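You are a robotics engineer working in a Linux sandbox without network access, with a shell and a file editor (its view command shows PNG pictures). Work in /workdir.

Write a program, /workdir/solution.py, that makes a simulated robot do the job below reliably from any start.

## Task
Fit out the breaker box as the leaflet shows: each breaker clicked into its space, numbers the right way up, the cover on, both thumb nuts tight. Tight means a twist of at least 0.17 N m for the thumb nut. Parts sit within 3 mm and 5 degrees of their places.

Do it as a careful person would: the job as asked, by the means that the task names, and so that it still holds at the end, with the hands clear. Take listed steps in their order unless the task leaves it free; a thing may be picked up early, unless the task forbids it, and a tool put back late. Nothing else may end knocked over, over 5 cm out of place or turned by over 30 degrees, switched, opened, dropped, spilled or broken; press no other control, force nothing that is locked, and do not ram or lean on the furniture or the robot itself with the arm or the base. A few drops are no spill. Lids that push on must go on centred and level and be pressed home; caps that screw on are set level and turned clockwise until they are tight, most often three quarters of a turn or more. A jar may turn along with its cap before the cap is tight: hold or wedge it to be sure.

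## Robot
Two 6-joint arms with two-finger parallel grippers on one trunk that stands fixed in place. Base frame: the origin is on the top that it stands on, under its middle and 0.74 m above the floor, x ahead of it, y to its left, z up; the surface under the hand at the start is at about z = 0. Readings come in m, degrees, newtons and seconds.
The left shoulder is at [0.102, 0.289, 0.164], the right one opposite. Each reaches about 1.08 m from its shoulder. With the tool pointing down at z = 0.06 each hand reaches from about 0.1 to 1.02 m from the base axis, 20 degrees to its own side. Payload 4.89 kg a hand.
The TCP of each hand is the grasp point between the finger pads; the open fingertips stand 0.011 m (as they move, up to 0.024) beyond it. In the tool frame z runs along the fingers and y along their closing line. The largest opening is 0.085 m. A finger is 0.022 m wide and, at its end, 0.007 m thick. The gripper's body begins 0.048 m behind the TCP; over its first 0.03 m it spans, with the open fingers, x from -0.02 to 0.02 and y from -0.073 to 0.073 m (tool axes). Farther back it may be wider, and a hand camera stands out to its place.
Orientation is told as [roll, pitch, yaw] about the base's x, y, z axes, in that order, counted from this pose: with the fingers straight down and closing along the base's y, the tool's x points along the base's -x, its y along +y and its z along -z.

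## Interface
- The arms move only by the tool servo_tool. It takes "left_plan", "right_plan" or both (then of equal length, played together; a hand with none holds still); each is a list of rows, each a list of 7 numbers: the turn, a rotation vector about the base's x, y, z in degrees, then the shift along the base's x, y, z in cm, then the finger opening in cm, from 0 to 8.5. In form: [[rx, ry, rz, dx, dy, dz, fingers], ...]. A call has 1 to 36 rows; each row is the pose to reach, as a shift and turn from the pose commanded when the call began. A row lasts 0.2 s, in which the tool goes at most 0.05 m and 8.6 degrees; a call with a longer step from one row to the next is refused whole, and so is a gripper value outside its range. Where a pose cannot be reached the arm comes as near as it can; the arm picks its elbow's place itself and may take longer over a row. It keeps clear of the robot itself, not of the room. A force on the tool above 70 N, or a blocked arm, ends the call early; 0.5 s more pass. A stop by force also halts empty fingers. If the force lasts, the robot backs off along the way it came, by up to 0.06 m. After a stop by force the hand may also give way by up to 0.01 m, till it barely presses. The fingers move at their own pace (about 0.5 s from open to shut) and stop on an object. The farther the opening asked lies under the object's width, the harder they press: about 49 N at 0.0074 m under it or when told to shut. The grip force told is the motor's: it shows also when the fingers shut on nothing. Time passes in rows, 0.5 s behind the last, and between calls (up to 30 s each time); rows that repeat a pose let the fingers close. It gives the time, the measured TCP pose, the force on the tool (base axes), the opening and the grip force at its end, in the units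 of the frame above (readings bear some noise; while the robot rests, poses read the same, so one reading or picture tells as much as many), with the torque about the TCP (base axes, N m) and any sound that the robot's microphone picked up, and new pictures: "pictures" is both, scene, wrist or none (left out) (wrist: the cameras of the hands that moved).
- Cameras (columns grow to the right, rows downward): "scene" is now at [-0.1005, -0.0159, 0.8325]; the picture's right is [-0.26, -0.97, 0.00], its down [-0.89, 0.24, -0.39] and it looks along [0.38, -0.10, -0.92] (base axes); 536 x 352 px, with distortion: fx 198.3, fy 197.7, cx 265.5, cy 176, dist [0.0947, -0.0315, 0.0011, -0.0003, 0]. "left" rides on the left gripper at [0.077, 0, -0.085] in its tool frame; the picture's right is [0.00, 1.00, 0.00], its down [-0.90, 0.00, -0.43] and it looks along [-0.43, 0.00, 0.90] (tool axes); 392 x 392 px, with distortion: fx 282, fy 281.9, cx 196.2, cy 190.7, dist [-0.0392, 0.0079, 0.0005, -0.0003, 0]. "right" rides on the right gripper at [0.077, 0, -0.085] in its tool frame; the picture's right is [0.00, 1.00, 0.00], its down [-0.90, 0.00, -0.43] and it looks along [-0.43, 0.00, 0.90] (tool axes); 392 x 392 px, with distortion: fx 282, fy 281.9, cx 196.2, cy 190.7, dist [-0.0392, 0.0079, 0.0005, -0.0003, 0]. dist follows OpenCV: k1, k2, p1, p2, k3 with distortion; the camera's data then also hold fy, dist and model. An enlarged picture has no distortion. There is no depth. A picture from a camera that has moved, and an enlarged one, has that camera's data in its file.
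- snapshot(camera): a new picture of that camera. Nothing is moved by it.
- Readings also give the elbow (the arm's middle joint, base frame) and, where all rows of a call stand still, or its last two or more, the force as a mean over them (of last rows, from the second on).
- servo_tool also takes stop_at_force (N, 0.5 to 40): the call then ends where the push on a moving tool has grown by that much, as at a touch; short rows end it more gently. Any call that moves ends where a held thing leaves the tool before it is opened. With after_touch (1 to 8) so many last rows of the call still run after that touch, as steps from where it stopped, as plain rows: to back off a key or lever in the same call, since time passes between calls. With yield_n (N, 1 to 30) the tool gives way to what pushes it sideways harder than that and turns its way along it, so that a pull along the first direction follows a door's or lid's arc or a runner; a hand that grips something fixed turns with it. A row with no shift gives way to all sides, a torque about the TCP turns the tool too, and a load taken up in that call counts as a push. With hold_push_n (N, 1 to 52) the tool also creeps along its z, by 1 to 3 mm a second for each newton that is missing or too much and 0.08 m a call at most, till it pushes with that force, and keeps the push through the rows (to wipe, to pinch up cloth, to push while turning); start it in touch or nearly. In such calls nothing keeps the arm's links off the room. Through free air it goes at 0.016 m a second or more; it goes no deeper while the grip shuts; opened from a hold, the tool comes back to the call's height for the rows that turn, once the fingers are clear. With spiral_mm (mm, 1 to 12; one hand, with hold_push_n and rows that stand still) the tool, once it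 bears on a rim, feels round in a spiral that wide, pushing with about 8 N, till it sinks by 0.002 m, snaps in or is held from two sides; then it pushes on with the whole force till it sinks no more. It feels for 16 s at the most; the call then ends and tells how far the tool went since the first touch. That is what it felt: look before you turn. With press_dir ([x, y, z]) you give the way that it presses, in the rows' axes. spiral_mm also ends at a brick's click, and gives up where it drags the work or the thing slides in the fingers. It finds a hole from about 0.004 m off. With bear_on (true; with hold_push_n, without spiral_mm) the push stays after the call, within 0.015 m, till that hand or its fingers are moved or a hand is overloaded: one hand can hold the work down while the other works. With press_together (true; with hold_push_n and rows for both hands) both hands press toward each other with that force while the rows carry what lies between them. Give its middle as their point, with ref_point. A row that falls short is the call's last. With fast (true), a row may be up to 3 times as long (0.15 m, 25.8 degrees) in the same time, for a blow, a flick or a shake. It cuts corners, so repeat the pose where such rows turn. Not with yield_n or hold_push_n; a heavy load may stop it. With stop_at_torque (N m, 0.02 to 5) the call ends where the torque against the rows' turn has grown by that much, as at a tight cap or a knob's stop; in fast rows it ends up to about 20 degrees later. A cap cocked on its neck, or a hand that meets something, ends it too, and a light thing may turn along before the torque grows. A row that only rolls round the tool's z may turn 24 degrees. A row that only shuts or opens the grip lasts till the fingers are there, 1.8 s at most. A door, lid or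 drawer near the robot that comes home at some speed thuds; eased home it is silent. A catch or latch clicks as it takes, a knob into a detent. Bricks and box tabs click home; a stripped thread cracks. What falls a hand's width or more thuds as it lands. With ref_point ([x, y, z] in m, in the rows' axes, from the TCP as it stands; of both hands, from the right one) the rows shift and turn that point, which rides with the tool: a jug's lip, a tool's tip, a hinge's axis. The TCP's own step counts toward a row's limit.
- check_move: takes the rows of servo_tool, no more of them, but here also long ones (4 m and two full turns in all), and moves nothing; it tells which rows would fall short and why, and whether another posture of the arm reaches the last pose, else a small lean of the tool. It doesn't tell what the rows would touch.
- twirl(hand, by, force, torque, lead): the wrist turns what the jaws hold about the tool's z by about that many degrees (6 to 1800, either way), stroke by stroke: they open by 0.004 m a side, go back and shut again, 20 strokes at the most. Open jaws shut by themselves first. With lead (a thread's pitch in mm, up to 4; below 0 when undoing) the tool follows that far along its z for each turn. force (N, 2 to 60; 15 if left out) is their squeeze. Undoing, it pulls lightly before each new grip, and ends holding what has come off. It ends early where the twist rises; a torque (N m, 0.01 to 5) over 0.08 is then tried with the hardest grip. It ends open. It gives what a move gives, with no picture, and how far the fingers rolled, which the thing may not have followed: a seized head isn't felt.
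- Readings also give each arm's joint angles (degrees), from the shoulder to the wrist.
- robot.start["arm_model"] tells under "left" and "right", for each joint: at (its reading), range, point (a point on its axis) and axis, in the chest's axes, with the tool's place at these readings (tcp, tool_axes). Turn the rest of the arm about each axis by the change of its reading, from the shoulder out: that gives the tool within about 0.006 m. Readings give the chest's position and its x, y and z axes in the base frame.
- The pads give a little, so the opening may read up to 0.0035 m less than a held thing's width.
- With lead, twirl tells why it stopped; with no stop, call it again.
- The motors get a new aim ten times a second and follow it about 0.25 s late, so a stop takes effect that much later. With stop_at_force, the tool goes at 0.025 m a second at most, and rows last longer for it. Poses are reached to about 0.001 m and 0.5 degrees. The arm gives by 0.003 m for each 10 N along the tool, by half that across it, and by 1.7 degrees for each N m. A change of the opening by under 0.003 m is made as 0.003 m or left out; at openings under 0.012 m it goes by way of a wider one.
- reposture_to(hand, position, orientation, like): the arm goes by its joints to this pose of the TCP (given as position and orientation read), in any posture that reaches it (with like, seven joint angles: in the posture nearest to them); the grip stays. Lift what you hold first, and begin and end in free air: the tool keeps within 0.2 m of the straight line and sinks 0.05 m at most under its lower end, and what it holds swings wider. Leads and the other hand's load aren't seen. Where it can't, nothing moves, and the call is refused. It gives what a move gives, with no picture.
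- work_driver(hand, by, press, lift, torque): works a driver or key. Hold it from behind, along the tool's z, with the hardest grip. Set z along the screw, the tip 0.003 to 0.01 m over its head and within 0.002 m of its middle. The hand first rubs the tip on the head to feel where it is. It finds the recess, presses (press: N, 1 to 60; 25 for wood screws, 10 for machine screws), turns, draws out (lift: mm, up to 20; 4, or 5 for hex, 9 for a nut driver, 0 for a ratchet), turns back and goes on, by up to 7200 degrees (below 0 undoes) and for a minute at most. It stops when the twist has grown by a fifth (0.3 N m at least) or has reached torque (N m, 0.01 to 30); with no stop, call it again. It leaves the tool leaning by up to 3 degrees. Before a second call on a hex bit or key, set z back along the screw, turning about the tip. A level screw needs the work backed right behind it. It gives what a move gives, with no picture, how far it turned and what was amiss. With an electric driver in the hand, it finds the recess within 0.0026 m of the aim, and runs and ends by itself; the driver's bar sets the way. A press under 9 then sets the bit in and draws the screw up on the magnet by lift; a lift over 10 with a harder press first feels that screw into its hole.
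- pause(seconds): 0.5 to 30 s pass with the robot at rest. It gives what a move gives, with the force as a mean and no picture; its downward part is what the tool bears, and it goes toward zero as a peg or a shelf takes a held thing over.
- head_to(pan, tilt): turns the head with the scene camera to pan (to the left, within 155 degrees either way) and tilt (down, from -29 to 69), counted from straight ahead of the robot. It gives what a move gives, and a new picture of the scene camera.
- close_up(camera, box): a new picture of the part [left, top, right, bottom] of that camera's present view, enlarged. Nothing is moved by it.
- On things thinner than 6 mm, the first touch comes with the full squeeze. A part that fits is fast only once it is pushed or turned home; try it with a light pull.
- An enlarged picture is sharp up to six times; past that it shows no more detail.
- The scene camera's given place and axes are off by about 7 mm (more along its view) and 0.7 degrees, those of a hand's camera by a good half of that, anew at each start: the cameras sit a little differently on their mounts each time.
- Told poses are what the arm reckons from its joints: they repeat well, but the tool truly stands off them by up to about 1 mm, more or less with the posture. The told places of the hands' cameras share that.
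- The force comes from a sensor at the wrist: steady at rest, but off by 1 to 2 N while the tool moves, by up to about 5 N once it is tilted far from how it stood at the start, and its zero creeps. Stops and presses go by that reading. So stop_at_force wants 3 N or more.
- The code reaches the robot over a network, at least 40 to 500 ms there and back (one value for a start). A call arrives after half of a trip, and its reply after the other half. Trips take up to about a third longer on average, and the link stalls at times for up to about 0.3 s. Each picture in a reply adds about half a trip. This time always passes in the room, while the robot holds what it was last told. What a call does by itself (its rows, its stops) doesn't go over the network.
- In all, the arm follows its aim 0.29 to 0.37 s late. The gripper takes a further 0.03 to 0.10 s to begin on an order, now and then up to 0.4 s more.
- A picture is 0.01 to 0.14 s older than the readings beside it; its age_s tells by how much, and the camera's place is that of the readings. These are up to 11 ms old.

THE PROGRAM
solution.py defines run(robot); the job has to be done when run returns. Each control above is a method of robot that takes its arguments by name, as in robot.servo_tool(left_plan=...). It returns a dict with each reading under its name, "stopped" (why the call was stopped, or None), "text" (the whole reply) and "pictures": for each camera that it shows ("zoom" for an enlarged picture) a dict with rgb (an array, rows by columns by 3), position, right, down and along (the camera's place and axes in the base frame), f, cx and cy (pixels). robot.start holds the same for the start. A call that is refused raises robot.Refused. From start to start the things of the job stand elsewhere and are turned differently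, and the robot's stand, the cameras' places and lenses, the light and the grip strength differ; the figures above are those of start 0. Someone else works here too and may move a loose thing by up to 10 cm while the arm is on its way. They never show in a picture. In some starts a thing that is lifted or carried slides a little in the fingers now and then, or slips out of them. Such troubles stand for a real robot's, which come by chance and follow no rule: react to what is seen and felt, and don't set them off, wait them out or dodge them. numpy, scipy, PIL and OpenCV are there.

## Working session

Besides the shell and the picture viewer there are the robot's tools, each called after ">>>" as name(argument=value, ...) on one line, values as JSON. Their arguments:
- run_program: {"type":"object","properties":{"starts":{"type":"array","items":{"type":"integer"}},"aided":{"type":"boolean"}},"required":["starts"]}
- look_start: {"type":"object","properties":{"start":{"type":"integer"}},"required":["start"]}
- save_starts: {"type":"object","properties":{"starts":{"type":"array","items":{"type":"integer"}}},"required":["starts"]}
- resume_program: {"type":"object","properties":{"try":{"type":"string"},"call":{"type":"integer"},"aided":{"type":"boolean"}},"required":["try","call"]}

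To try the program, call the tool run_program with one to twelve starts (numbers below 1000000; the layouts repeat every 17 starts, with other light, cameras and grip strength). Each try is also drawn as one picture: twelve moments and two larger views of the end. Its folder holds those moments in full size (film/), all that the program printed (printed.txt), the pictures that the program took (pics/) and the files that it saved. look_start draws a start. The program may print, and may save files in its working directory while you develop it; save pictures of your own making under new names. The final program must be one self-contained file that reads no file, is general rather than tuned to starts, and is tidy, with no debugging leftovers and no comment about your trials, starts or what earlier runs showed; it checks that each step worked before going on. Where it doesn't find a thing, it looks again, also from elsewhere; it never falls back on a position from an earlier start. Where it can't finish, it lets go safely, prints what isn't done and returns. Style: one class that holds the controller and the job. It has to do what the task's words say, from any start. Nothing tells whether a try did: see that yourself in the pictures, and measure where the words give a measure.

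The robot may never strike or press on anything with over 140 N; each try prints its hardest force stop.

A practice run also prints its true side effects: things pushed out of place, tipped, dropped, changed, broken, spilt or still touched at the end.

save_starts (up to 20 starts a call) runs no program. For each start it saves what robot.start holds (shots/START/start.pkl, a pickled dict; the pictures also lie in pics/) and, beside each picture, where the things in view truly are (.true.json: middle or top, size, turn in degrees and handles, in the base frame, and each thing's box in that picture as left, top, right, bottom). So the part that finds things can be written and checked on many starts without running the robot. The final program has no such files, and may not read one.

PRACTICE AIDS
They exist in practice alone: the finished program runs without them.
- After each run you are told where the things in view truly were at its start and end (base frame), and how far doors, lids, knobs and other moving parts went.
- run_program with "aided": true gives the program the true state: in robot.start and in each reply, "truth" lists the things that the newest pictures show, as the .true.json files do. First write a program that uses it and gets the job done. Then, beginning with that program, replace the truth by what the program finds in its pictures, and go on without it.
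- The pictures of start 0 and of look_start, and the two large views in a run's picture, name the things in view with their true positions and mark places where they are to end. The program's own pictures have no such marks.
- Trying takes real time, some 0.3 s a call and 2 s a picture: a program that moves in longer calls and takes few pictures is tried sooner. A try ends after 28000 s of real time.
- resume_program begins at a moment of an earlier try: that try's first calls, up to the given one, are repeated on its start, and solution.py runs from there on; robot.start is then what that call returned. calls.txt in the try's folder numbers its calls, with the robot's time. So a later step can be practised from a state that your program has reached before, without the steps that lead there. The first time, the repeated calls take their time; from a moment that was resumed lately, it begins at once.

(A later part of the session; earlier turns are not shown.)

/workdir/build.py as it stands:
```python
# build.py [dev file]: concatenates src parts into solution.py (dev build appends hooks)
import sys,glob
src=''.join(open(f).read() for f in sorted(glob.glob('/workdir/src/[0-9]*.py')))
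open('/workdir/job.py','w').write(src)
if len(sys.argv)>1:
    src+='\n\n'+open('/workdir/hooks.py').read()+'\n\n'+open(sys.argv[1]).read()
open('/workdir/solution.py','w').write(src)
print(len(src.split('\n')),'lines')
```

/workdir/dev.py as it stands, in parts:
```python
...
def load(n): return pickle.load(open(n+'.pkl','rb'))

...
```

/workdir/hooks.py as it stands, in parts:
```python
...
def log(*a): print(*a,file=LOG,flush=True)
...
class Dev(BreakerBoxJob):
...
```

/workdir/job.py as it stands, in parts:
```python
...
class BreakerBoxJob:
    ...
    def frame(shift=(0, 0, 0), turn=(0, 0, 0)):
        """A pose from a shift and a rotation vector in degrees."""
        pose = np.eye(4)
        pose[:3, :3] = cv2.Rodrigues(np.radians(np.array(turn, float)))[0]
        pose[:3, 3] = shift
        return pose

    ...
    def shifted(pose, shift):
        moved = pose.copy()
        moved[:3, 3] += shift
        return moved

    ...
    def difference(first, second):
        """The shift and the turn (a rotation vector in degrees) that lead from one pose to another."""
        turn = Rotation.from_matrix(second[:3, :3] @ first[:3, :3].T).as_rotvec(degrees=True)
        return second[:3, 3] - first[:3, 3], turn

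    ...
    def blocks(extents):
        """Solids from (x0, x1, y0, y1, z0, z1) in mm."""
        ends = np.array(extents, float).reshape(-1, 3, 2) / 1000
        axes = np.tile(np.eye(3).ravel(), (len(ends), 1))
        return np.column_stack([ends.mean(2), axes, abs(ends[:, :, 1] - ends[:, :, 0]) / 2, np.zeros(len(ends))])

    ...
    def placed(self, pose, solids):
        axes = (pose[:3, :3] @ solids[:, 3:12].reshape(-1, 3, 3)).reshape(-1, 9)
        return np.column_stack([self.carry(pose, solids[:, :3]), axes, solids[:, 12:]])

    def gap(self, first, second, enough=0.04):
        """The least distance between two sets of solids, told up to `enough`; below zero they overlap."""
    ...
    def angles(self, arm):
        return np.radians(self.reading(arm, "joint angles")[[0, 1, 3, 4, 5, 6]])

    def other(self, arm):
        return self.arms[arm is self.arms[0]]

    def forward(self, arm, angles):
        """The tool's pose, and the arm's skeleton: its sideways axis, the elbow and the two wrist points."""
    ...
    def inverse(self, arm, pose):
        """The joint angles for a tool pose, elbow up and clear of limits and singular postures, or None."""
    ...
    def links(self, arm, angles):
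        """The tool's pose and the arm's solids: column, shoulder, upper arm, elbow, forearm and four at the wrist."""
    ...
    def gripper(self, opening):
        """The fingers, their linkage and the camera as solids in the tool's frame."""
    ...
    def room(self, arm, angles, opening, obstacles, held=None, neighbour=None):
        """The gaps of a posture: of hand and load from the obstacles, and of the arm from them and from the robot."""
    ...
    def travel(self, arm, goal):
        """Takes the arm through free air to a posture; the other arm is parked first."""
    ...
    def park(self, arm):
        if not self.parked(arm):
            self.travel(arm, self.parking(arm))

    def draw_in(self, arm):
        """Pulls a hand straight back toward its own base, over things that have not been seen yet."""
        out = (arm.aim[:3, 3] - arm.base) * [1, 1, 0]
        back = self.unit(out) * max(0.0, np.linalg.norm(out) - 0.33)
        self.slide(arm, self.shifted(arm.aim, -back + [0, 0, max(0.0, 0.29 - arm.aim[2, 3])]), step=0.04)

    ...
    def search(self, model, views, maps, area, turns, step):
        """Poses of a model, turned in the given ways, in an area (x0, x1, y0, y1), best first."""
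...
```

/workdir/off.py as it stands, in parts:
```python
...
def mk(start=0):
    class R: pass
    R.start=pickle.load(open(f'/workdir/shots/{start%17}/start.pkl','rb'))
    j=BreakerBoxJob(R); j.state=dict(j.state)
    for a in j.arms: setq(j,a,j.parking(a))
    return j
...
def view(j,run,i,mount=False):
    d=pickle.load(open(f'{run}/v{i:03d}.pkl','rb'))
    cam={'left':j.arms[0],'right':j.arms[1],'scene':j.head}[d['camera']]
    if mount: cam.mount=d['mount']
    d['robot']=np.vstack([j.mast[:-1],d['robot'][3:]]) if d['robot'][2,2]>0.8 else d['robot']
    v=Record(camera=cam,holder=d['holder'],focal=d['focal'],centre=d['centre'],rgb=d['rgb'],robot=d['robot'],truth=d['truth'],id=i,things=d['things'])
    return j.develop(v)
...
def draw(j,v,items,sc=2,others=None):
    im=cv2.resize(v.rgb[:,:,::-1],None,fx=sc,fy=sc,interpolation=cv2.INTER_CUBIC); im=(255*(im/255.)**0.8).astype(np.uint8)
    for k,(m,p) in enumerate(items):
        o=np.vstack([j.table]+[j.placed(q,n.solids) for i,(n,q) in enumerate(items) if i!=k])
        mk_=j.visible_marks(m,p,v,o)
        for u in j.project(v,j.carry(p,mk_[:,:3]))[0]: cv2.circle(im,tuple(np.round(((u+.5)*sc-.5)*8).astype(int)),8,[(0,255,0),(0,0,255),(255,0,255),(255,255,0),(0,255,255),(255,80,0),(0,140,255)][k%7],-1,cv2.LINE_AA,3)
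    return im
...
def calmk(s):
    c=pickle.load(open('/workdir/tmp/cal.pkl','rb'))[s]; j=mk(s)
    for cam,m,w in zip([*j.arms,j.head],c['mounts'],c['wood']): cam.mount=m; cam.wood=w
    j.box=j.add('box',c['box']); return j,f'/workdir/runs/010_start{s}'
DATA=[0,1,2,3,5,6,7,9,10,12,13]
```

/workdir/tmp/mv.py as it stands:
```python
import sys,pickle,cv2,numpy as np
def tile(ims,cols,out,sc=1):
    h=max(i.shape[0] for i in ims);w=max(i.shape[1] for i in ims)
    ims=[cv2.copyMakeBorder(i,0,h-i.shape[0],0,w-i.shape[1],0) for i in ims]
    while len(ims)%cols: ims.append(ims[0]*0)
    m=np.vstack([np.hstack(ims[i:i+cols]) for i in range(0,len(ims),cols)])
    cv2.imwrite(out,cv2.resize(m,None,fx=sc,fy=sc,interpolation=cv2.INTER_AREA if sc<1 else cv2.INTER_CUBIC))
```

View /workdir/tmp/a.png

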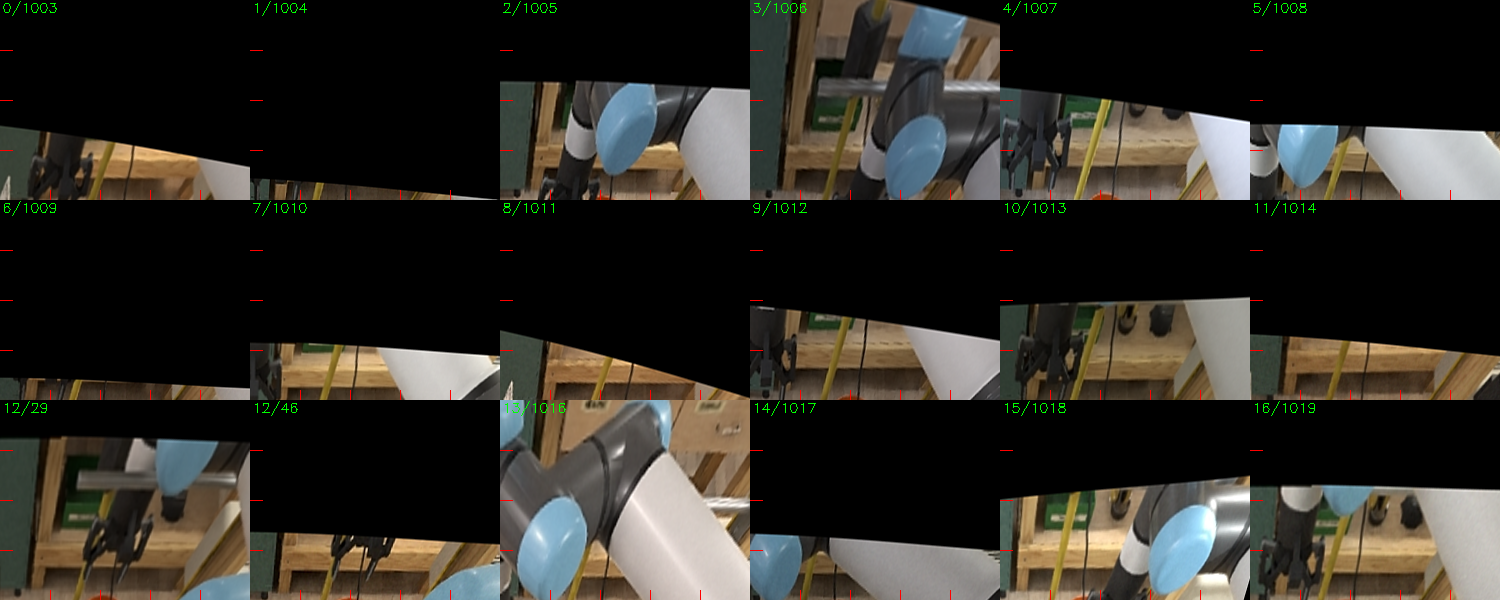

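```bash
cd /workdir && cat > tmp/t_self.py <<'E'
def run(robot):
    j=Dev(robot); L,R=j.arms; rng=np.random.default_rng(int(abs(robot.start['left_position'][0])*1e4)); data=[]
    j.furniture=np.vstack([j.furniture,j.blocks([(150,700,-500,450,0,80),(420,700,-330,330,0,270)])])
    for a in j.arms: j.draw_in(a)
    for a in j.arms: j.park(a)
    log(L.base,R.base,L.offsets,L.hand,L.wrist)
    none=j.table
    try:
      for arm in j.arms:
        s=np.sign(arm.base[1])
        for pos,yaw in (((0.27,0.36*s,0.2),0),((0.2,0.17*s,0.2),90*s),((0.25,-0.15*s,0.2),-70*s),((0.3,0.5*s,0.2),120*s)):
            T=j.frame(pos,(0,0,yaw))@j.TOOL_DOWN; q=j.inverse(arm,T)
            try: j.travel(arm,q)
            except RuntimeError as e: log('skip',pos,e); continue
            n=0; tries=0
            while n<70 and tries<3000:
                tries+=1
                p=np.array(pos)+rng.normal(0,(0.15,0.15,0)); p[2]=rng.uniform(0.02,0.25)
                G=j.frame(p,(*rng.normal(0,22,2),0))@j.frame(turn=(0,0,yaw+rng.uniform(-150,150)))@j.TOOL_DOWN
                sh,tu=j.difference(arm.aim,G)
                if np.linalg.norm(tu)>160: continue
                qg=j.inverse(arm,G)
                if qg is None or j.room(arm,qg,0.085,none)[1]>0.03: continue
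                rot=j.shifted(arm.aim,-arm.aim[:3,3]); P=[j.frame(arm.aim[:3,3]+sh*k,tu*k)@rot for k in np.arange(1,37)/36]
                Q=[j.inverse(arm,x) for x in P]
                if any(x is None for x in Q) or abs(np.diff(Q,axis=0)).max()>0.5: continue
                op=float(rng.choice((8.5,4.0)))
                rows=[[*map(float,tu*k),*map(float,sh*k*100),op] for k in np.arange(1,37)/36]
                r=robot.check_move(**{arm.name+'_plan':rows}); n+=1
                data.append((arm.name,j.angles(j.other(arm)),np.array(Q),op,r['text'],{k:v for k,v in r.items() if k not in('text','pictures')} if n==1 else None))
            pickle.dump(data,open('self.pkl','wb'))
    except Exception: log(traceback.format_exc())
E
python build.py tmp/t_self.py
```

```text
1602 lines
```

>>> run_program(starts=[3,13])

```text
start 3: the program ran to its end; ended at 105 s after 575 calls; force stops 0; side effects: none; picture: runs/020_start3/film.png
truly, at the start (base frame, m): breaker box middle [0.264, -0.023, 0.034], turned 144.0 degrees; slotted steel cover middle [0.331, -0.344, 0.036], turned -101.0 degrees; ground-fault breaker middle [0.24, 0.171, 0.044], turned -84.0 degrees; single breaker middle [0.331, 0.348, 0.044], turned -84.0 degrees; ground-fault breaker middle [0.337, 0.291, 0.044], turned -84.0 degrees; single breaker middle [0.384, 0.172, 0.021], turned -74.0 degrees; single breaker middle [0.233, 0.232, 0.044], turned -84.0 degrees; ground-fault breaker middle [0.344, 0.234, 0.044], turned -84.0 degrees; thumb nut middle [0.211, -0.225, 0.017], turned 149.0 degrees; thumb nut middle [0.199, -0.342, 0.017], turned -32.0 degrees; leaflet middle [0.56, -0.05, 0.133], turned -90.0 degrees; cover board middle [0.302, -0.338, 0.012],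 turned -101.0 degrees; breaker board middle [0.286, 0.257, 0.005], turned -84.0 degrees; work light cord middle [0.819, -0.436, 0.052]
truly, at the end (base frame, m): breaker box middle [0.264, -0.023, 0.034], turned 144.0 degrees; slotted steel cover middle [0.331, -0.344, 0.036], turned -101.0 degrees; ground-fault breaker middle [0.24, 0.171, 0.044], turned -84.0 degrees; single breaker middle [0.331, 0.348, 0.044], turned -84.0 degrees; double breaker middle [0.14, 0.298, 0.029], turned -174.0 degrees; ground-fault breaker middle [0.337, 0.291, 0.044], turned -84.0 degrees; single breaker middle [0.384, 0.172, 0.021], turned -74.0 degrees; single breaker middle [0.233, 0.232, 0.044], turned -84.0 degrees; ground-fault breaker middle [0.344, 0.234, 0.044], turned -84.0 degrees; thumb nut middle [0.199, -0.342, 0.017], turned -32.0 degrees; cover board middle [0.302, -0.338, 0.012], turned -101.0 degrees

start 13: the program ran to its end; ended at 173 s after 575 calls; force stops 0; side effects: none; picture: runs/020_start13/film.png
truly, at the start (base frame, m): breaker box middle [0.313, 0.043, 0.034], turned 5.0 degrees; slotted steel cover middle [0.343, -0.291, 0.036], turned -91.0 degrees; ground-fault breaker middle [0.23, 0.18, 0.044], turned -90.0 degrees; single breaker middle [0.403, 0.387, 0.018], turned 43.0 degrees; double breaker middle [0.236, 0.393, 0.03], turned 90.0 degrees; ground-fault breaker middle [0.417, 0.271, 0.018], turned 0.0 degrees; single breaker middle [0.34, 0.174, 0.044], turned -90.0 degrees; single breaker middle [0.23, 0.242, 0.044], turned -90.0 degrees; ground-fault breaker middle [0.34, 0.231, 0.044], turned -90.0 degrees; thumb nut middle [0.123, -0.221, 0.008], turned -31.0 degrees; thumb nut middle [0.221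, -0.232, 0.017], turned -8.0 degrees; leaflet middle [0.56, -0.05, 0.133], turned -90.0 degrees; breaker board middle [0.285, 0.26, 0.005], turned -90.0 degrees
truly, at the end (base frame, m): breaker box middle [0.313, 0.043, 0.034], turned 5.0 degrees; slotted steel cover middle [0.343, -0.291, 0.036], turned -91.0 degrees; ground-fault breaker middle [0.23, 0.18, 0.044], turned -90.0 degrees; single breaker middle [0.403, 0.387, 0.018], turned 43.0 degrees; double breaker middle [0.236, 0.393, 0.03], turned 90.0 degrees; ground-fault breaker middle [0.417, 0.271, 0.018], turned 0.0 degrees; single breaker middle [0.34, 0.174, 0.044], turned -90.0 degrees; single breaker middle [0.23, 0.242, 0.044], turned -90.0 degrees; ground-fault breaker middle [0.34, 0.231, 0.044], turned -90.0 degrees; cover board middle [0.313, -0.29, 0.012], turned -91.0 degrees
```

```bash
cd /workdir && cat runs/020_start3/log.txt | cut -c1-300; python - <<'E'
import pickle,collections
D=pickle.load(open('runs/020_start3/self.pkl','rb'))
print(len(D)); print(D[0][5])
for d in D[:4]: print(d[4][:700]); print()
E
```

```text
[0.06   0.42   0.1641] [ 0.06   -0.42    0.1641] [np.float64(-0.13796867999999998), np.float64(-0.006996159999999958), np.float64(-0.13407231999999997)] 0.24202326999999998 0.09995332
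560
{'stopped': None, 'every row is in reach': ''}
every row is in reach

every row is in reach

left hand would fall short: row 27, 28, 29, 30, 31, 32, 33, 34, 35, 36 (row 27: the arm would meet the robot's body; short by 0.004 m and 3.0 degrees; no clear posture reaches the last pose from here; it does with the tool turned by [14.0, 2.0, -4.0] degrees about the base axes)

every row is in reach
```

```bash
cd /workdir && cat > tmp/e_self.py <<'E'
import sys,re,collections; sys.path.insert(0,'/workdir')
from off import *
j=mk(3); D=sum([pickle.load(open(f'runs/020_start{s}/self.pkl','rb')) for s in (3,13)],[])
C=collections.Counter(); S=[]
for name,oq,Q,op,text,_ in D:
    m=re.search(r"\(row (\d+): ([^;)]*)",text); arm=j.arms[name=='right']
    C[m.group(2) if m else text]+=1
    if m:
        k=int(m.group(1))-1
        if 'meet' in m.group(2):
            S.append((name,oq,Q[k],op,m.group(2)))
            S+= [(name,oq,Q[i],op,'ok') for i in {max(0,k-1),max(0,k-3)} if k>0]
    else: S+=[(name,oq,Q[i],op,'ok') for i in (35,32,28,24,18)]
print(C); pickle.dump(S,open('tmp/selfS.pkl','wb'))
LN=['col','sho','upp','elb','fore','w1','w2','w3','grip']
def groups(name,oq,q,op):
    arm=j.arms[name=='right']; T,L=j.links(arm,q); G=j.placed(T,j.gripper(op/100)); OT,OL=j.links(j.other(arm),oq)
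    own={'fing':G[:10],'body':G[10:11],'cam':G[11:],'grip':L[8:9],'w3':L[7:8],'w2':L[6:7],'w1':L[5:6],'fore':L[4:5],'elb':L[3:4],'upp':L[2:3],'sho':L[1:2]}
    g={}
    for a,A in own.items():
        for i in range(5):
            if (a in('fing','body','cam','grip')) or (a in('w3','w2','w1') and i<3): g[a,LN[i]]=j.gap(A,L[i:i+1],0.12)
        for i in range(len(j.mast)): g[a,'mast%d'%i]=j.gap(A,j.mast[i:i+1],0.12)
        for i in range(9): g[a,'o_'+LN[i]]=j.gap(A,OL[i:i+1],0.12)
    return g
if __name__=='__main__':
    G=[groups(*s[:4]) for s in S]; keys=list(G[0]); M=np.array([[g[k] for k in keys] for g in G])*1000; ok=np.array([s[4]=='ok' for s in S])
    low=M[ok].min(0); bad=np.nonzero(~ok)[0]
    who=M[bad].argmin(1)
    for k in np.unique(who):
        b=bad[who==k]; okv=np.sort(M[ok,k])
        print(keys[k],len(b),'fail pct',np.percentile(M[b,k],(0,25,50,75,100)).round(0),'ok lowest',okv[[0,3,10]].round(0),collections.Counter(S[i][4][-9:] for i in b).most_common())
    print([(keys[k],round(low[k])) for k in np.argsort(low)[:30]])
E
python tmp/e_self.py
```

```text
Counter({"the arm would meet the robot's body": 621, 'every row is in reach': 452, 'the arm would meet the other arm': 47})
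('fing', 'col') 8 fail pct [-1. 13. 16. 19. 29.] ok lowest [ 0. 15. 19.] [("ot's body", 8)]
('fing', 'sho') 191 fail pct [-6. 13. 19. 24. 40.] ok lowest [-3. -1.  6.] [("ot's body", 191)]
('fing', 'mast0') 10 fail pct [-42. -33. -30. -18.  10.] ok lowest [-34. -27. -22.] [("ot's body", 10)]
('fing', 'mast1') 13 fail pct [-46. -36. -27. -21.   0.] ok lowest [-41. -33. -26.] [("ot's body", 13)]
('fing', 'mast2') 5 fail pct [-18. -12. -10.  -8.  -1.] ok lowest [-12.  -8.  -3.] [("ot's body", 5)]
('fing', 'o_col') 4 fail pct [-4.  2.  5.  9. 19.] ok lowest [ 2. 10. 17.] [('other arm', 4)]
('body', 'col') 2 fail pct [20. 20. 20. 20. 20.] ok lowest [16. 23. 27.] [("ot's body", 2)]
('body', 'sho') 45 fail pct [ 3. 16. 23. 27. 34.] ok lowest [-5.  3.  9.] [("ot's body", 45)]
('body', 'fore') 4 fail pct [11. 11. 12. 12. 12.] ok lowest [ 9. 15. 20.] [("ot's body", 4)]
('body', 'mast0') 3 fail pct [-52. -41. -30. -26. -21.] ok lowest [-45. -29. -21.] [("ot's body", 3)]
('body', 'mast1') 10 fail pct [-47. -39. -35. -31. -24.] ok lowest [-48. -39. -32.] [("ot's body", 10)]
('body', 'mast2') 8 fail pct [-33. -28. -23.  -3.   2.] ok lowest [-26. -21. -11.] [("ot's body", 8)]
('body', 'o_col') 15 fail pct [-14.  -5.  -3.   4.  20.] ok lowest [-4. -1.  3.] [('other arm', 12), ("ot's body", 3)]
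('body', 'o_sho') 1 fail pct [4. 4. 4. 4. 4.] ok lowest [ 5. 25. 35.] [('other arm', 1)]
('cam', 'col') 1 fail pct [11. 11. 11. 11. 11.] ok lowest [-2.  3.  7.] [("ot's body", 1)]
('cam', 'sho') 83 fail pct [-22. -10.  -7.  -1.  24.] ok lowest [-19. -17. -11.] [("ot's body", 83)]
('cam', 'upp') 5 fail pct [ 2. 11. 14. 18. 23.] ok lowest [-3. -0.  2.] [("ot's body", 5)]
('cam', 'fore') 3 fail pct [-0.  1.  2.  4.  7.] ok lowest [-30. -23. -13.] [("ot's body", 3)]
('cam', 'mast0') 5 fail pct [-57. -50. -45. -37. -36.] ok lowest [-57. -53. -41.] [("ot's body", 5)]
('cam', 'mast1') 6 fail pct [-64. -46. -38. -24. -14.] ok lowest [-61. -49. -43.] [("ot's body", 6)]
('cam', 'mast2') 30 fail pct [-43. -37. -34. -31. -23.] ok lowest [-35. -33. -30.] [("ot's body", 30)]
('cam', 'o_col') 9 fail pct [-32. -29. -27. -17.  -3.] ok lowest [-24. -22. -10.] [('other arm', 9)]
('grip', 'mast0') 1 fail pct [-31. -31. -31. -31. -31.] ok lowest [-25. -12.  -0.] [("ot's body", 1)]
('grip', 'mast1') 2 fail pct [-30. -28. -27. -25. -23.] ok lowest [-46. -27. -21.] [("ot's body", 2)]
('grip', 'mast2') 1 fail pct [3. 3. 3. 3. 3.] ok lowest [-12.  -5.   5.] [("ot's body", 1)]
('grip', 'o_col') 3 fail pct [ 8. 10. 13. 15. 18.] ok lowest [ 7. 14. 22.] [('other arm', 3)]
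('w3', 'mast1') 1 fail pct [-21. -21. -21. -21. -21.] ok lowest [-21. -20. -12.] [("ot's body", 1)]
('w3', 'mast2') 6 fail pct [-19. -18. -16. -15. -13.] ok lowest [-13. -11.  -7.] [("ot's body", 6)]
('w3', 'o_col') 3 fail pct [-12.  -7.  -3.   2.   7.] ok lowest [-5.  6. 15.] [('other arm', 3)]
('w3', 'o_upp') 3 fail pct [-8. -8. -7. -4. -2.] ok lowest [-1.  6. 25.] [('other arm', 3)]
('w3', 'o_elb') 10 fail pct [ 6. 10. 12. 14. 15.] ok lowest [ 7. 13. 17.] [('other arm', 10)]
('w3', 'o_fore') 2 fail pct [19. 19. 20. 20. 21.] ok lowest [12. 18. 22.] [('other arm', 2)]
('w2', 'mast1') 1 fail pct [-15. -15. -15. -15. -15.] ok lowest [-10.  -6.   3.] [("ot's body", 1)]
('w2', 'mast2') 20 fail pct [-18. -14. -11.   1.   7.] ok lowest [-12. -11.  -8.] [("ot's body", 20)]
('w1', 'col') 33 fail pct [22. 25. 27. 29. 31.] ok lowest [27. 28. 30.] [("ot's body", 33)]
('w1', 'mast1') 2 fail pct [-9. -5. -0.  4.  9.] ok lowest [-9. -1. 10.] [("ot's body", 2)]
('w1', 'mast2') 11 fail pct [-13. -10.  -7.   0.   6.] ok lowest [-11.  -8.  -5.] [("ot's body", 11)]
('fore', 'mast2') 4 fail pct [-20. -16. -13. -10. -10.] ok lowest [-11.  -1.  21.] [("ot's body", 4)]
('elb', 'mast2') 104 fail pct [-27. -17. -12.  -1.  24.] ok lowest [-24. -18. -16.] [("ot's body", 104)]
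[(('cam', 'mast1'), -61), (('cam', 'mast0'), -57), (('body', 'mast1'), -48), (('grip', 'mast1'), -46), (('body', 'mast0'), -45), (('fing', 'mast1'), -41), (('cam', 'mast2'), -35), (('fing', 'mast0'), -34), (('cam', 'fore'), -30), (('body', 'mast2'), -26), (('grip', 'mast0'), -25), (('cam', 'o_col'), -24), (('elb', 'mast2'), -24), (('w3', 'mast1'), -21), (('cam', 'sho'), -19), (('w3', 'mast0'), -15), (('upp', 'mast2'), -14), (('w3', 'mast2'), -13), (('grip', 'mast2'), -12), (('fing', 'mast2'), -12), (('w2', 'mast2'), -12), (('fore', 'mast2'), -11), (('w1', 'mast2'), -11), (('w2', 'mast1'), -10), (('w1', 'mast1'), -9), (('w3', 'o_col'), -5), (('body', 'sho'), -5), (('body', 'o_col'), -4), (('fing', 'sho'), -3), (('w2', 'o_col'), -3)]
```

```bash
cd /workdir && cat > tmp/e_self2.py <<'E'
import sys,re,collections; sys.path.insert(0,'/workdir')
from off import *
from scipy.optimize import minimize
j=mk(3); S=pickle.load(open('tmp/selfS.pkl','rb'))
def skel(arm,q):
    T,(ac,el,kn,ce)=j.forward(arm,q); return dict(T=T,ac=ac,inw=ac*arm.side,el=el,kn=kn,ce=ce,z=T[:3,2],base=arm.base,off=np.array(arm.offsets))
def stack(L): return {k:np.array([d[k] for d in L])*(1000 if k in('el','kn','ce','base','off') else 1) for k in L[0]}
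A=stack([skel(j.arms[s[0]=='right'],s[2]) for s in S]); O=stack([skel(j.arms[s[0]!='right'],s[1]) for s in S])
ok=np.array([s[4]=='ok' for s in S]); oth=np.array(['other' in s[4] for s in S]); op=np.array([s[3] for s in S]); N=len(S)
P0=dict(colr=60,col0=63,col1=183,shor=60,sho0=38,sho1=158,uppr=50,elbr=55,elb0=27,elb1=147,forer=38,w1r=40,w2r=40,w3r=40,gripr=40,grip1=140,
        fx=11,fy=52,fz=13,bx=19,by=70,bz0=-75,bz1=-30,cx0=40,cx1=90,cy=20,cz0=-110,cz1=-75,
        m0x=-20,m0z=0,m1x=-150,m1z=720,mr=30,n0x=0,n0z=0,n1z=100,nr=20,own=22,other=20,mast=20)
K=list(P0)
def caps(X,p):
    up,mid,out=(X['off'][:,i:i+1]*X['ac'] for i in range(3)); b=X['base']; Z=np.array([0,0,1.])
    return dict(col=(b*[1,1,0]+p['col0']*Z,b*[1,1,0]+p['col1']*Z,p['colr']),sho=(b+p['sho0']*X['inw'],b+p['sho1']*X['inw'],p['shor']),upp=(b+up,X['el']+up,p['uppr']),
      elb=(X['el']+p['elb0']*X['inw'],X['el']+p['elb1']*X['inw'],p['elbr']),fore=(X['el']+mid,X['kn']+mid,p['forer']),w1=(X['kn']-20*X['inw'],X['kn']+out,p['w1r']),
      w2=(X['kn']+out,X['ce'],p['w2r']),w3=(X['ce']-20*X['z'],X['ce']+100*X['z'],p['w3r']),grip=(X['ce']+100*X['z'],X['ce']+p['grip1']*X['z'],p['gripr']))
def cc(a,b):
    p,d1=a[0],a[1]-a[0]; q,d2=np.broadcast_to(b[0],p.shape),np.broadcast_to(b[1]-b[0],p.shape); r=p-q
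    aa,e,f,c,bb=(d1*d1).sum(1),(d2*d2).sum(1),(d2*r).sum(1),(d1*r).sum(1),(d1*d2).sum(1)
    s=np.clip((bb*f-c*e)/(aa*e-bb*bb+1e-6),0,1); t=np.clip((bb*s+f)/e,0,1); s=np.clip((bb*t-c)/aa,0,1)
    return np.linalg.norm(r+d1*s[:,None]-d2*t[:,None],axis=1)-a[2]-b[2]
Rm=A['T'][:,:3,:3]; tp=A['T'][:,:3,3]*1000
def bc(box,c):
    a=np.einsum('ni,nij->nj',c[0]-tp,Rm); d=np.einsum('ni,nij->nj',c[1]-tp,Rm)-a; lo,hi=box; x=(lo+hi)/2+0*a; dd=(d*d).sum(1)
    for _ in range(4):
        y=a+d*np.clip(((x-a)*d).sum(1)/dd,0,1)[:,None]; x=np.clip(y,lo,hi)
    return np.linalg.norm(x-y,axis=1)-c[2]
USEOP=int(sys.argv[1])
def gaps(p):
    C,D=caps(A,p),caps(O,p); sh=((op-8.5)*5*USEOP)[:,None]*np.array([0,1,0])
    H=dict(fing=(np.array([-p['fx'],-p['fy'],-40])-sh,np.array([p['fx'],p['fy'],p['fz']])+sh),body=(np.array([-p['bx'],-p['by'],p['bz0']])-sh*.8,np.array([p['bx'],p['by'],p['bz1']])+sh*.8),cam=(np.array([p['cx0'],-p['cy'],p['cz0']]),np.array([p['cx1'],p['cy'],p['cz1']])))
    M=dict(m=(np.array([p['m0x'],0,p['m0z']]),np.array([p['m1x'],0,p['m1z']]),p['mr']),n=(np.array([p['n0x'],0,p['n0z']]),np.array([p['n0x'],0,p['n1z']]),p['nr']))
    g={}
    for h,B in H.items():
        for l in ('col','sho','upp','fore'): g[h,l]=bc(B,C[l])-p['own']
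        for m in M: g[h,m]=bc(B,M[m])-p['mast']
        for l in ('col','sho'): g[h,'o_'+l]=bc(B,D[l])-p['other']
    for a in ('grip','w3','w2','w1','fore','elb','upp'):
        if a in('grip','w3','w2','w1'):
            for l in ('col','sho','upp'): g[a,l]=cc(C[a],C[l])-p['own']
            for l in ('col','sho','upp','elb','fore'): g[a,'o_'+l]=cc(C[a],D[l])-p['other']
        for m in M: g[a,m]=cc(C[a],M[m])-p['mast']
    return g
x0=np.array([P0[k] for k in K],float); sig=np.array([3 if k[-1]=='r' and k not in('mr','nr','other') else 40 if k[0] in 'mn' and k!='mast' else 12 for k in K])
def res(x):
    g=np.min(list(gaps(dict(zip(K,x))).values()),0); e=np.where(ok,np.maximum(0,1-g),np.maximum(0,g+1)); return np.r_[e/np.sqrt(1+e/6)/2,(x-x0)/sig]
from scipy.optimize import least_squares
r=least_squares(res,x0,diff_step=None,x_scale=sig,max_nfev=40); p=dict(zip(K,r.x)); print('cost',r.cost,{k:round(v) for k,v in p.items()})
G=gaps(p); keys=list(G); M=np.array(list(G.values())).T; g=M.min(1); who=M.argmin(1)
print('fail gap pct',np.percentile(g[~ok],(5,50,90,97,99,100)).round(0),'ok gap pct',np.percentile(g[ok],(0,1,3,10)).round(0))
for k in np.unique(who[~ok]): b=(who==k)&~ok; print(keys[k],b.sum(),np.percentile(g[b],(0,50,90,100)).round(0),'ok min',M[ok,k].min().round(0),end=' | ')
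E
time python tmp/e_self2.py 0 & python tmp/e_self2.py 1 > tmp/o1.txt; wait; echo; head -2 tmp/o1.txt
```

```text
cost 838.9680172780443 {'colr': 60, 'col0': 63, 'col1': 182, 'shor': 59, 'sho0': 38, 'sho1': 141, 'uppr': 47, 'elbr': 53, 'elb0': 14, 'elb1': 148, 'forer': 37, 'w1r': 48, 'w2r': 38, 'w3r': 36, 'gripr': 42, 'grip1': 160, 'fx': 8, 'fy': 49, 'fz': 2, 'bx': 9, 'by': 73, 'bz0': -88, 'bz1': -47, 'cx0': 40, 'cx1': 87, 'cy': 10, 'cz0': -91, 'cz1': -91, 'm0x': 12, 'm0z': 8, 'm1x': -170, 'm1z': 715, 'mr': 15, 'n0x': 38, 'n0z': 0, 'n1z': 121, 'nr': -12, 'own': 28, 'other': 17, 'mast': 16}
fail gap pct [-13.  -2.   4.   7.  11.  17.] ok gap pct [-20.  -8.  -4.   2.]
('fing', 'col') 7 [-8. -4.  0.  0.] ok min -5.0 | ('fing', 'sho') 198 [-19.  -1.   3.   9.] ok min -16.0 | ('fing', 'upp') 1 [9. 9. 9. 9.] ok min 7.0 | ('fing', 'm') 17 [-17.  -2.   5.   8.] ok min -10.0 | ('fing', 'n') 8 [-4. -3.  8. 16.] ok min -4.0 | ('fing', 'o_col') 3 [-3.  1.  1.  1.] ok min 4.0 | ('body', 'col') 5 [-5. -3. -1. -1.] ok min -2.0 | ('body', 'sho') 95 [-22.  -0.   3.  11.] ok min -20.0 | ('body', 'fore') 4 [-0.  1.  2.  2.] ok min 2.0 | ('body', 'm') 12 [-12.  -7.  -0.   1.] ok min -7.0 | ('body', 'n') 2 [-4. -0.  3.  4.] ok min -2.0 | ('body', 'o_col') 16 [-11.  -3.   2.  12.] ok min -5.0 | ('cam', 'sho') 54 [-13.  -2.   1.   7.] ok min -15.0 | ('cam', 'm') 29 [-7.  0.  7. 11.] ok min -2.0 | ('cam', 'n') 1 [0. 0. 0. 0.] ok min -3.0 | ('cam', 'o_col') 7 [-15.  -6.   6.  11.] ok min -6.0 | ('grip', 'sho') 6 [-5.  1.  4.  7.] ok min -7.0 | ('grip', 'o_col') 4 [-3. -1.  5.  7.] ok min -4.0 | ('grip', 'm') 6 [-16.  -8.   3.   9.] ok min -8.0 | ('grip', 'n') 2 [-0.  2.  3.  3.] ok min -13.0 | ('w3', 'o_col') 2 [-18. -10.  -3.  -1.] ok min -10.0 | ('w3', 'o_upp') 3 [-14. -12.  -8.  -7.] ok min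 -7.0 | ('w3', 'o_elb') 11 [-8.  2.  6.  7.] ok min -5.0 | ('w3', 'o_fore') 1 [13. 13. 13. 13.] ok min 3.0 | ('w3', 'm') 10 [-9. -3.  3.  4.] ok min -3.0 | ('w2', 'o_col') 2 [-19. -14. -10. -10.] ok min -10.0 | ('w2', 'o_upp') 1 [11. 11. 11. 11.] ok min 1.0 | ('w2', 'm') 9 [-11.  -4.   0.   4.] ok min -3.0 | ('w1', 'col') 40 [-6. -1.  1.  3.] ok min -1.0 | ('w1', 'o_elb') 1 [1. 1. 1. 1.] ok min 5.0 | ('w1', 'm') 38 [-19.  -5.   6.   7.] ok min -11.0 | ('fore', 'm') 4 [-5. -1.  2.  2.] ok min 4.0 | ('elb', 'm') 69 [-16.  -3.   3.  17.] ok min -12.0 | 
cost 1446.1684074137222 {'colr': 61, 'col0': 63, 'col1': 184, 'shor': 60, 'sho0': 38, 'sho1': 140, 'uppr': 46, 'elbr': 55, 'elb0': 14, 'elb1': 147, 'forer': 39, 'w1r': 49, 'w2r': 38, 'w3r': 37, 'gripr': 44, 'grip1': 163, 'fx': 10, 'fy': 56, 'fz': 2, 'bx': 11, 'by': 81, 'bz0': -88, 'bz1': -46, 'cx0': 40, 'cx1': 89, 'cy': 10, 'cz0': -90, 'cz1': -90, 'm0x': 14, 'm0z': 9, 'm1x': -171, 'm1z': 714, 'mr': 11, 'n0x': -1, 'n0z': 0, 'n1z': 63, 'nr': 28, 'own': 25, 'other': 15, 'mast': 19}
fail gap pct [-14.  -2.   9.  13.  15.  20.] ok gap pct [-20. -10.  -5.   1.]
real	1m14.526s
user	1m10.869s
sys	0m3.047s
```

```bash
cd /workdir && grep -v "detect\|calibrate" runs/017_start19/log.txt | sed -n 1,14p | cut -c1-260; echo; grep -v "detect\|calibrate" runs/017_start25/log.txt | sed -n 1,32p | cut -c1-230; python - <<'E'
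import sys; sys.path.insert(0,'/workdir')
from off import *
j=mk(3); ims=[]
for run,ids in (('017_start19',(18,19)),('017_start25',(21,22,27,28))):
    for i in ids:
        v=view(j,'/workdir/runs/'+run,i,True); im=draw(j,v,[(j.models[k],p) for k,p,_ in v.things if k in j.BREAKERS],1); cv2.putText(im,'%s %d'%(run,i),(3,14),0,0.5,(0,255,0)); ims.append(cv2.resize(im,(392,392)))
cv2.imwrite('/workdir/tmp/a.png',np.vstack([np.hstack(ims[:3]),np.hstack(ims[3:])]))
E
```

```text
[40 105s] === install double [-25.4, 0.0, 11.0] real 377
[40 105s] plan left double@[254.3, 348.3, 33.0] tilt 90 w76 lean 15 to [576.0, 386.0] lean 15 up 0 cpu 1.3
   refit double@[255.0, 347.1, 32.0] tilt 90 True 0.81/330 0.82/323 0.84/322 v [19, 20] moved 1.8
   refit single@[239.9, 254.8, 19.6] tilt 90 True 0.75/335 0.76/337 0.81/340 v [19, 20] moved 1.2
   refit ground-fault@[361.1, 281.6, 21.2] tilt 90 None 0.91/106 v [19, 20] moved 0.0
   refit ground-fault@[339.5, 231.6, 43.1] tilt 0 None 0.70/109 v [19, 20] moved 0.0
[44 128s] plan left double@[255.0, 347.1, 32.0] tilt 90 w76 lean 15 to [577.0, 386.0] lean 15 up 0 cpu 1.2
      * [47 134s] servo_tool left p [253.3, 334.0, 49.3] F [-0.5, -0.8, 0.3] T [0.12, -0.04, -0.03] open 85.3 ["left hand out of reach, approached as far as the arm can: row 2 (row 2: the arm would meet the robot's body; short by 0.013 m and 0.0 degrees)"]
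[47 134s] MISHAP a finger met something on its way to the double 0.97/91 v 21
[49 137s] plan left double@[255.0, 347.1, 32.0] tilt 90 w76 lean 15 to [577.0, 386.0] lean 15 up 0 cpu 1.2
   refit double@[255.0, 347.2, 32.6] tilt 90 True 0.79/355 0.78/359 0.69/364 v [22, 23] moved 0.6
   refit single@[240.3, 255.1, 20.5] tilt 90 True 0.90/250 0.89/251 0.82/247 v [22, 23] moved 1.0
   refit ground-fault@[361.1, 281.6, 21.2] tilt 90 None 0.83/132 v [22, 23] moved 0.0
   refit ground-fault@[339.5, 231.6, 43.1] tilt 0 None 0.78/65 v [22, 23] moved 0.0

[43 116s] === install double [-25.4, 0.0, 11.0] real 444
[43 116s] plan left double@[103.9, 294.9, 32.7] tilt 87 w76 lean 34 to [478.0, 408.0] lean 30 up 0 cpu 0.9
   refit double@[104.6, 293.7, 32.7] tilt 88 True 0.91/236 0.91/235 0.93/237 v [19, 20] moved 1.4
   refit single@[230.0, 305.5, 18.9] tilt 85 True 0.66/348 0.66/346 0.81/346 v [19, 20] moved 1.2
   refit single@[155.7, 169.3, 42.4] tilt 0 None 0.85/106 v [19, 20] moved 0.0
[47 141s] plan left double@[104.6, 293.7, 32.7] tilt 88 w76 lean 33 to [478.0, 409.0] lean 30 up 0 cpu 1.0
   hover 0.98/133 v 21
      * [53 157s] servo_tool left p [100.6, 283.2, 95.6] F [0.2, 0.4, 0.9] T [-0.13, 0.04, -0.04] open 43.9 ['stopped in row 5 (left hand): the held thing left the tool; the commanded pose is now the measured one']
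[54 157s] MISHAP the double has slipped out  v 22
[64 184s] plan left double@[104.1, 289.3, 33.1] tilt 87 w76 lean 27 to [479.0, 409.0] lean 22 up -0 cpu 0.8
   refit single@[230.1, 305.8, 20.0] tilt 83 True 0.81/327 0.83/328 0.67/328 v [27, 28] moved 1.1
   refit single@[156.8, 168.9, 42.8] tilt 0 True 0.83/153 0.85/157 0.81/146 v [27, 28] moved 1.2
   refit double@[103.9, 289.6, 33.1] tilt 87 True 0.90/250 0.90/248 0.91/248 v [27, 28] moved 0.4
[68 197s] plan left double@[103.9, 289.6, 33.1] tilt 87 w76 lean 27 to [479.0, 409.0] lean 22 up -0 cpu 1.1
      * [71 206s] servo_tool left p [97.2, 276.0, 46.6] F [-0.3, 0.3, 1.2] T [-0.14, 0.0, -0.05] open 84.4 ["left hand out of reach, approached as far as the arm can: row 3 (row 3: the arm would meet the robot's body; short by 0.0
[71 206s] MISHAP a finger met something on its way to the double 0.90/132 v 29
[73 209s] plan left double@[103.9, 289.6, 33.1] tilt 87 w76 lean 27 to [479.0, 409.0] lean 22 up -0 cpu 1.3
   refit single@[229.7, 305.1, 19.6] tilt 84 True 0.84/267 0.84/267 0.74/261 v [30, 31] moved 0.9
   refit single@[156.3, 168.3, 43.4] tilt 0 True 0.85/149 0.84/150 0.75/133 v [30, 31] moved 1.0
   refit double@[103.7, 289.3, 33.2] tilt 87 True 0.88/301 0.88/301 0.87/301 v [30, 31] moved 0.4
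[77 216s] plan left double@[103.7, 289.3, 33.2] tilt 87 w76 lean 28 to [479.0, 409.0] lean 22 up -0 cpu 0.9
      * [80 224s] servo_tool left p [98.0, 275.5, 44.8] F [0.3, 0.0, 1.2] T [-0.11, 0.07, 0.02] open 84.4 ["left hand out of reach, approached as far as the arm can: row 3 (row 3: the arm would meet the robot's body; short by 0.00
[80 224s] MISHAP a finger met something on its way to the double 0.91/132 v 32
[82 227s] plan left double@[103.7, 289.3, 33.2] tilt 87 w76 lean 28 to [479.0, 409.0] lean 22 up -0 cpu 1.2
   refit single@[229.2, 304.8, 19.6] tilt 84 True 0.84/268 0.85/268 0.73/261 v [33, 34] moved 0.5
   refit single@[156.3, 168.3, 43.8] tilt 0 True 0.87/149 0.87/150 0.74/133 v [33, 34] moved 0.4
   refit double@[103.7, 289.4, 33.2] tilt 87 True 0.88/301 0.88/301 0.87/301 v [33, 34] moved 0.0
[86 234s] plan left double@[103.7, 289.4, 33.2] tilt 87 w76 lean 28 to [479.0, 409.0] lean 22 up -0 cpu 1.4
      * [89 242s] servo_tool left p [97.9, 276.2, 44.7] F [-0.3, 0.6, 1.1] T [-0.15, -0.02, -0.05] open 84.4 ["left hand out of reach, approached as far as the arm can: row 2 (row 2: the arm would meet the robot's body; short by 0
[89 242s] MISHAP a finger met something on its way to the double 0.88/132 v 35
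[91 246s] plan left double@[103.7, 289.4, 33.2] tilt 87 w76 lean 28 to [479.0, 409.0] lean 22 up -0 cpu 1.1
   refit single@[229.4, 304.9, 19.5] tilt 84 True 0.83/269 0.83/268 0.74/259 v [36, 37] moved 0.1
```

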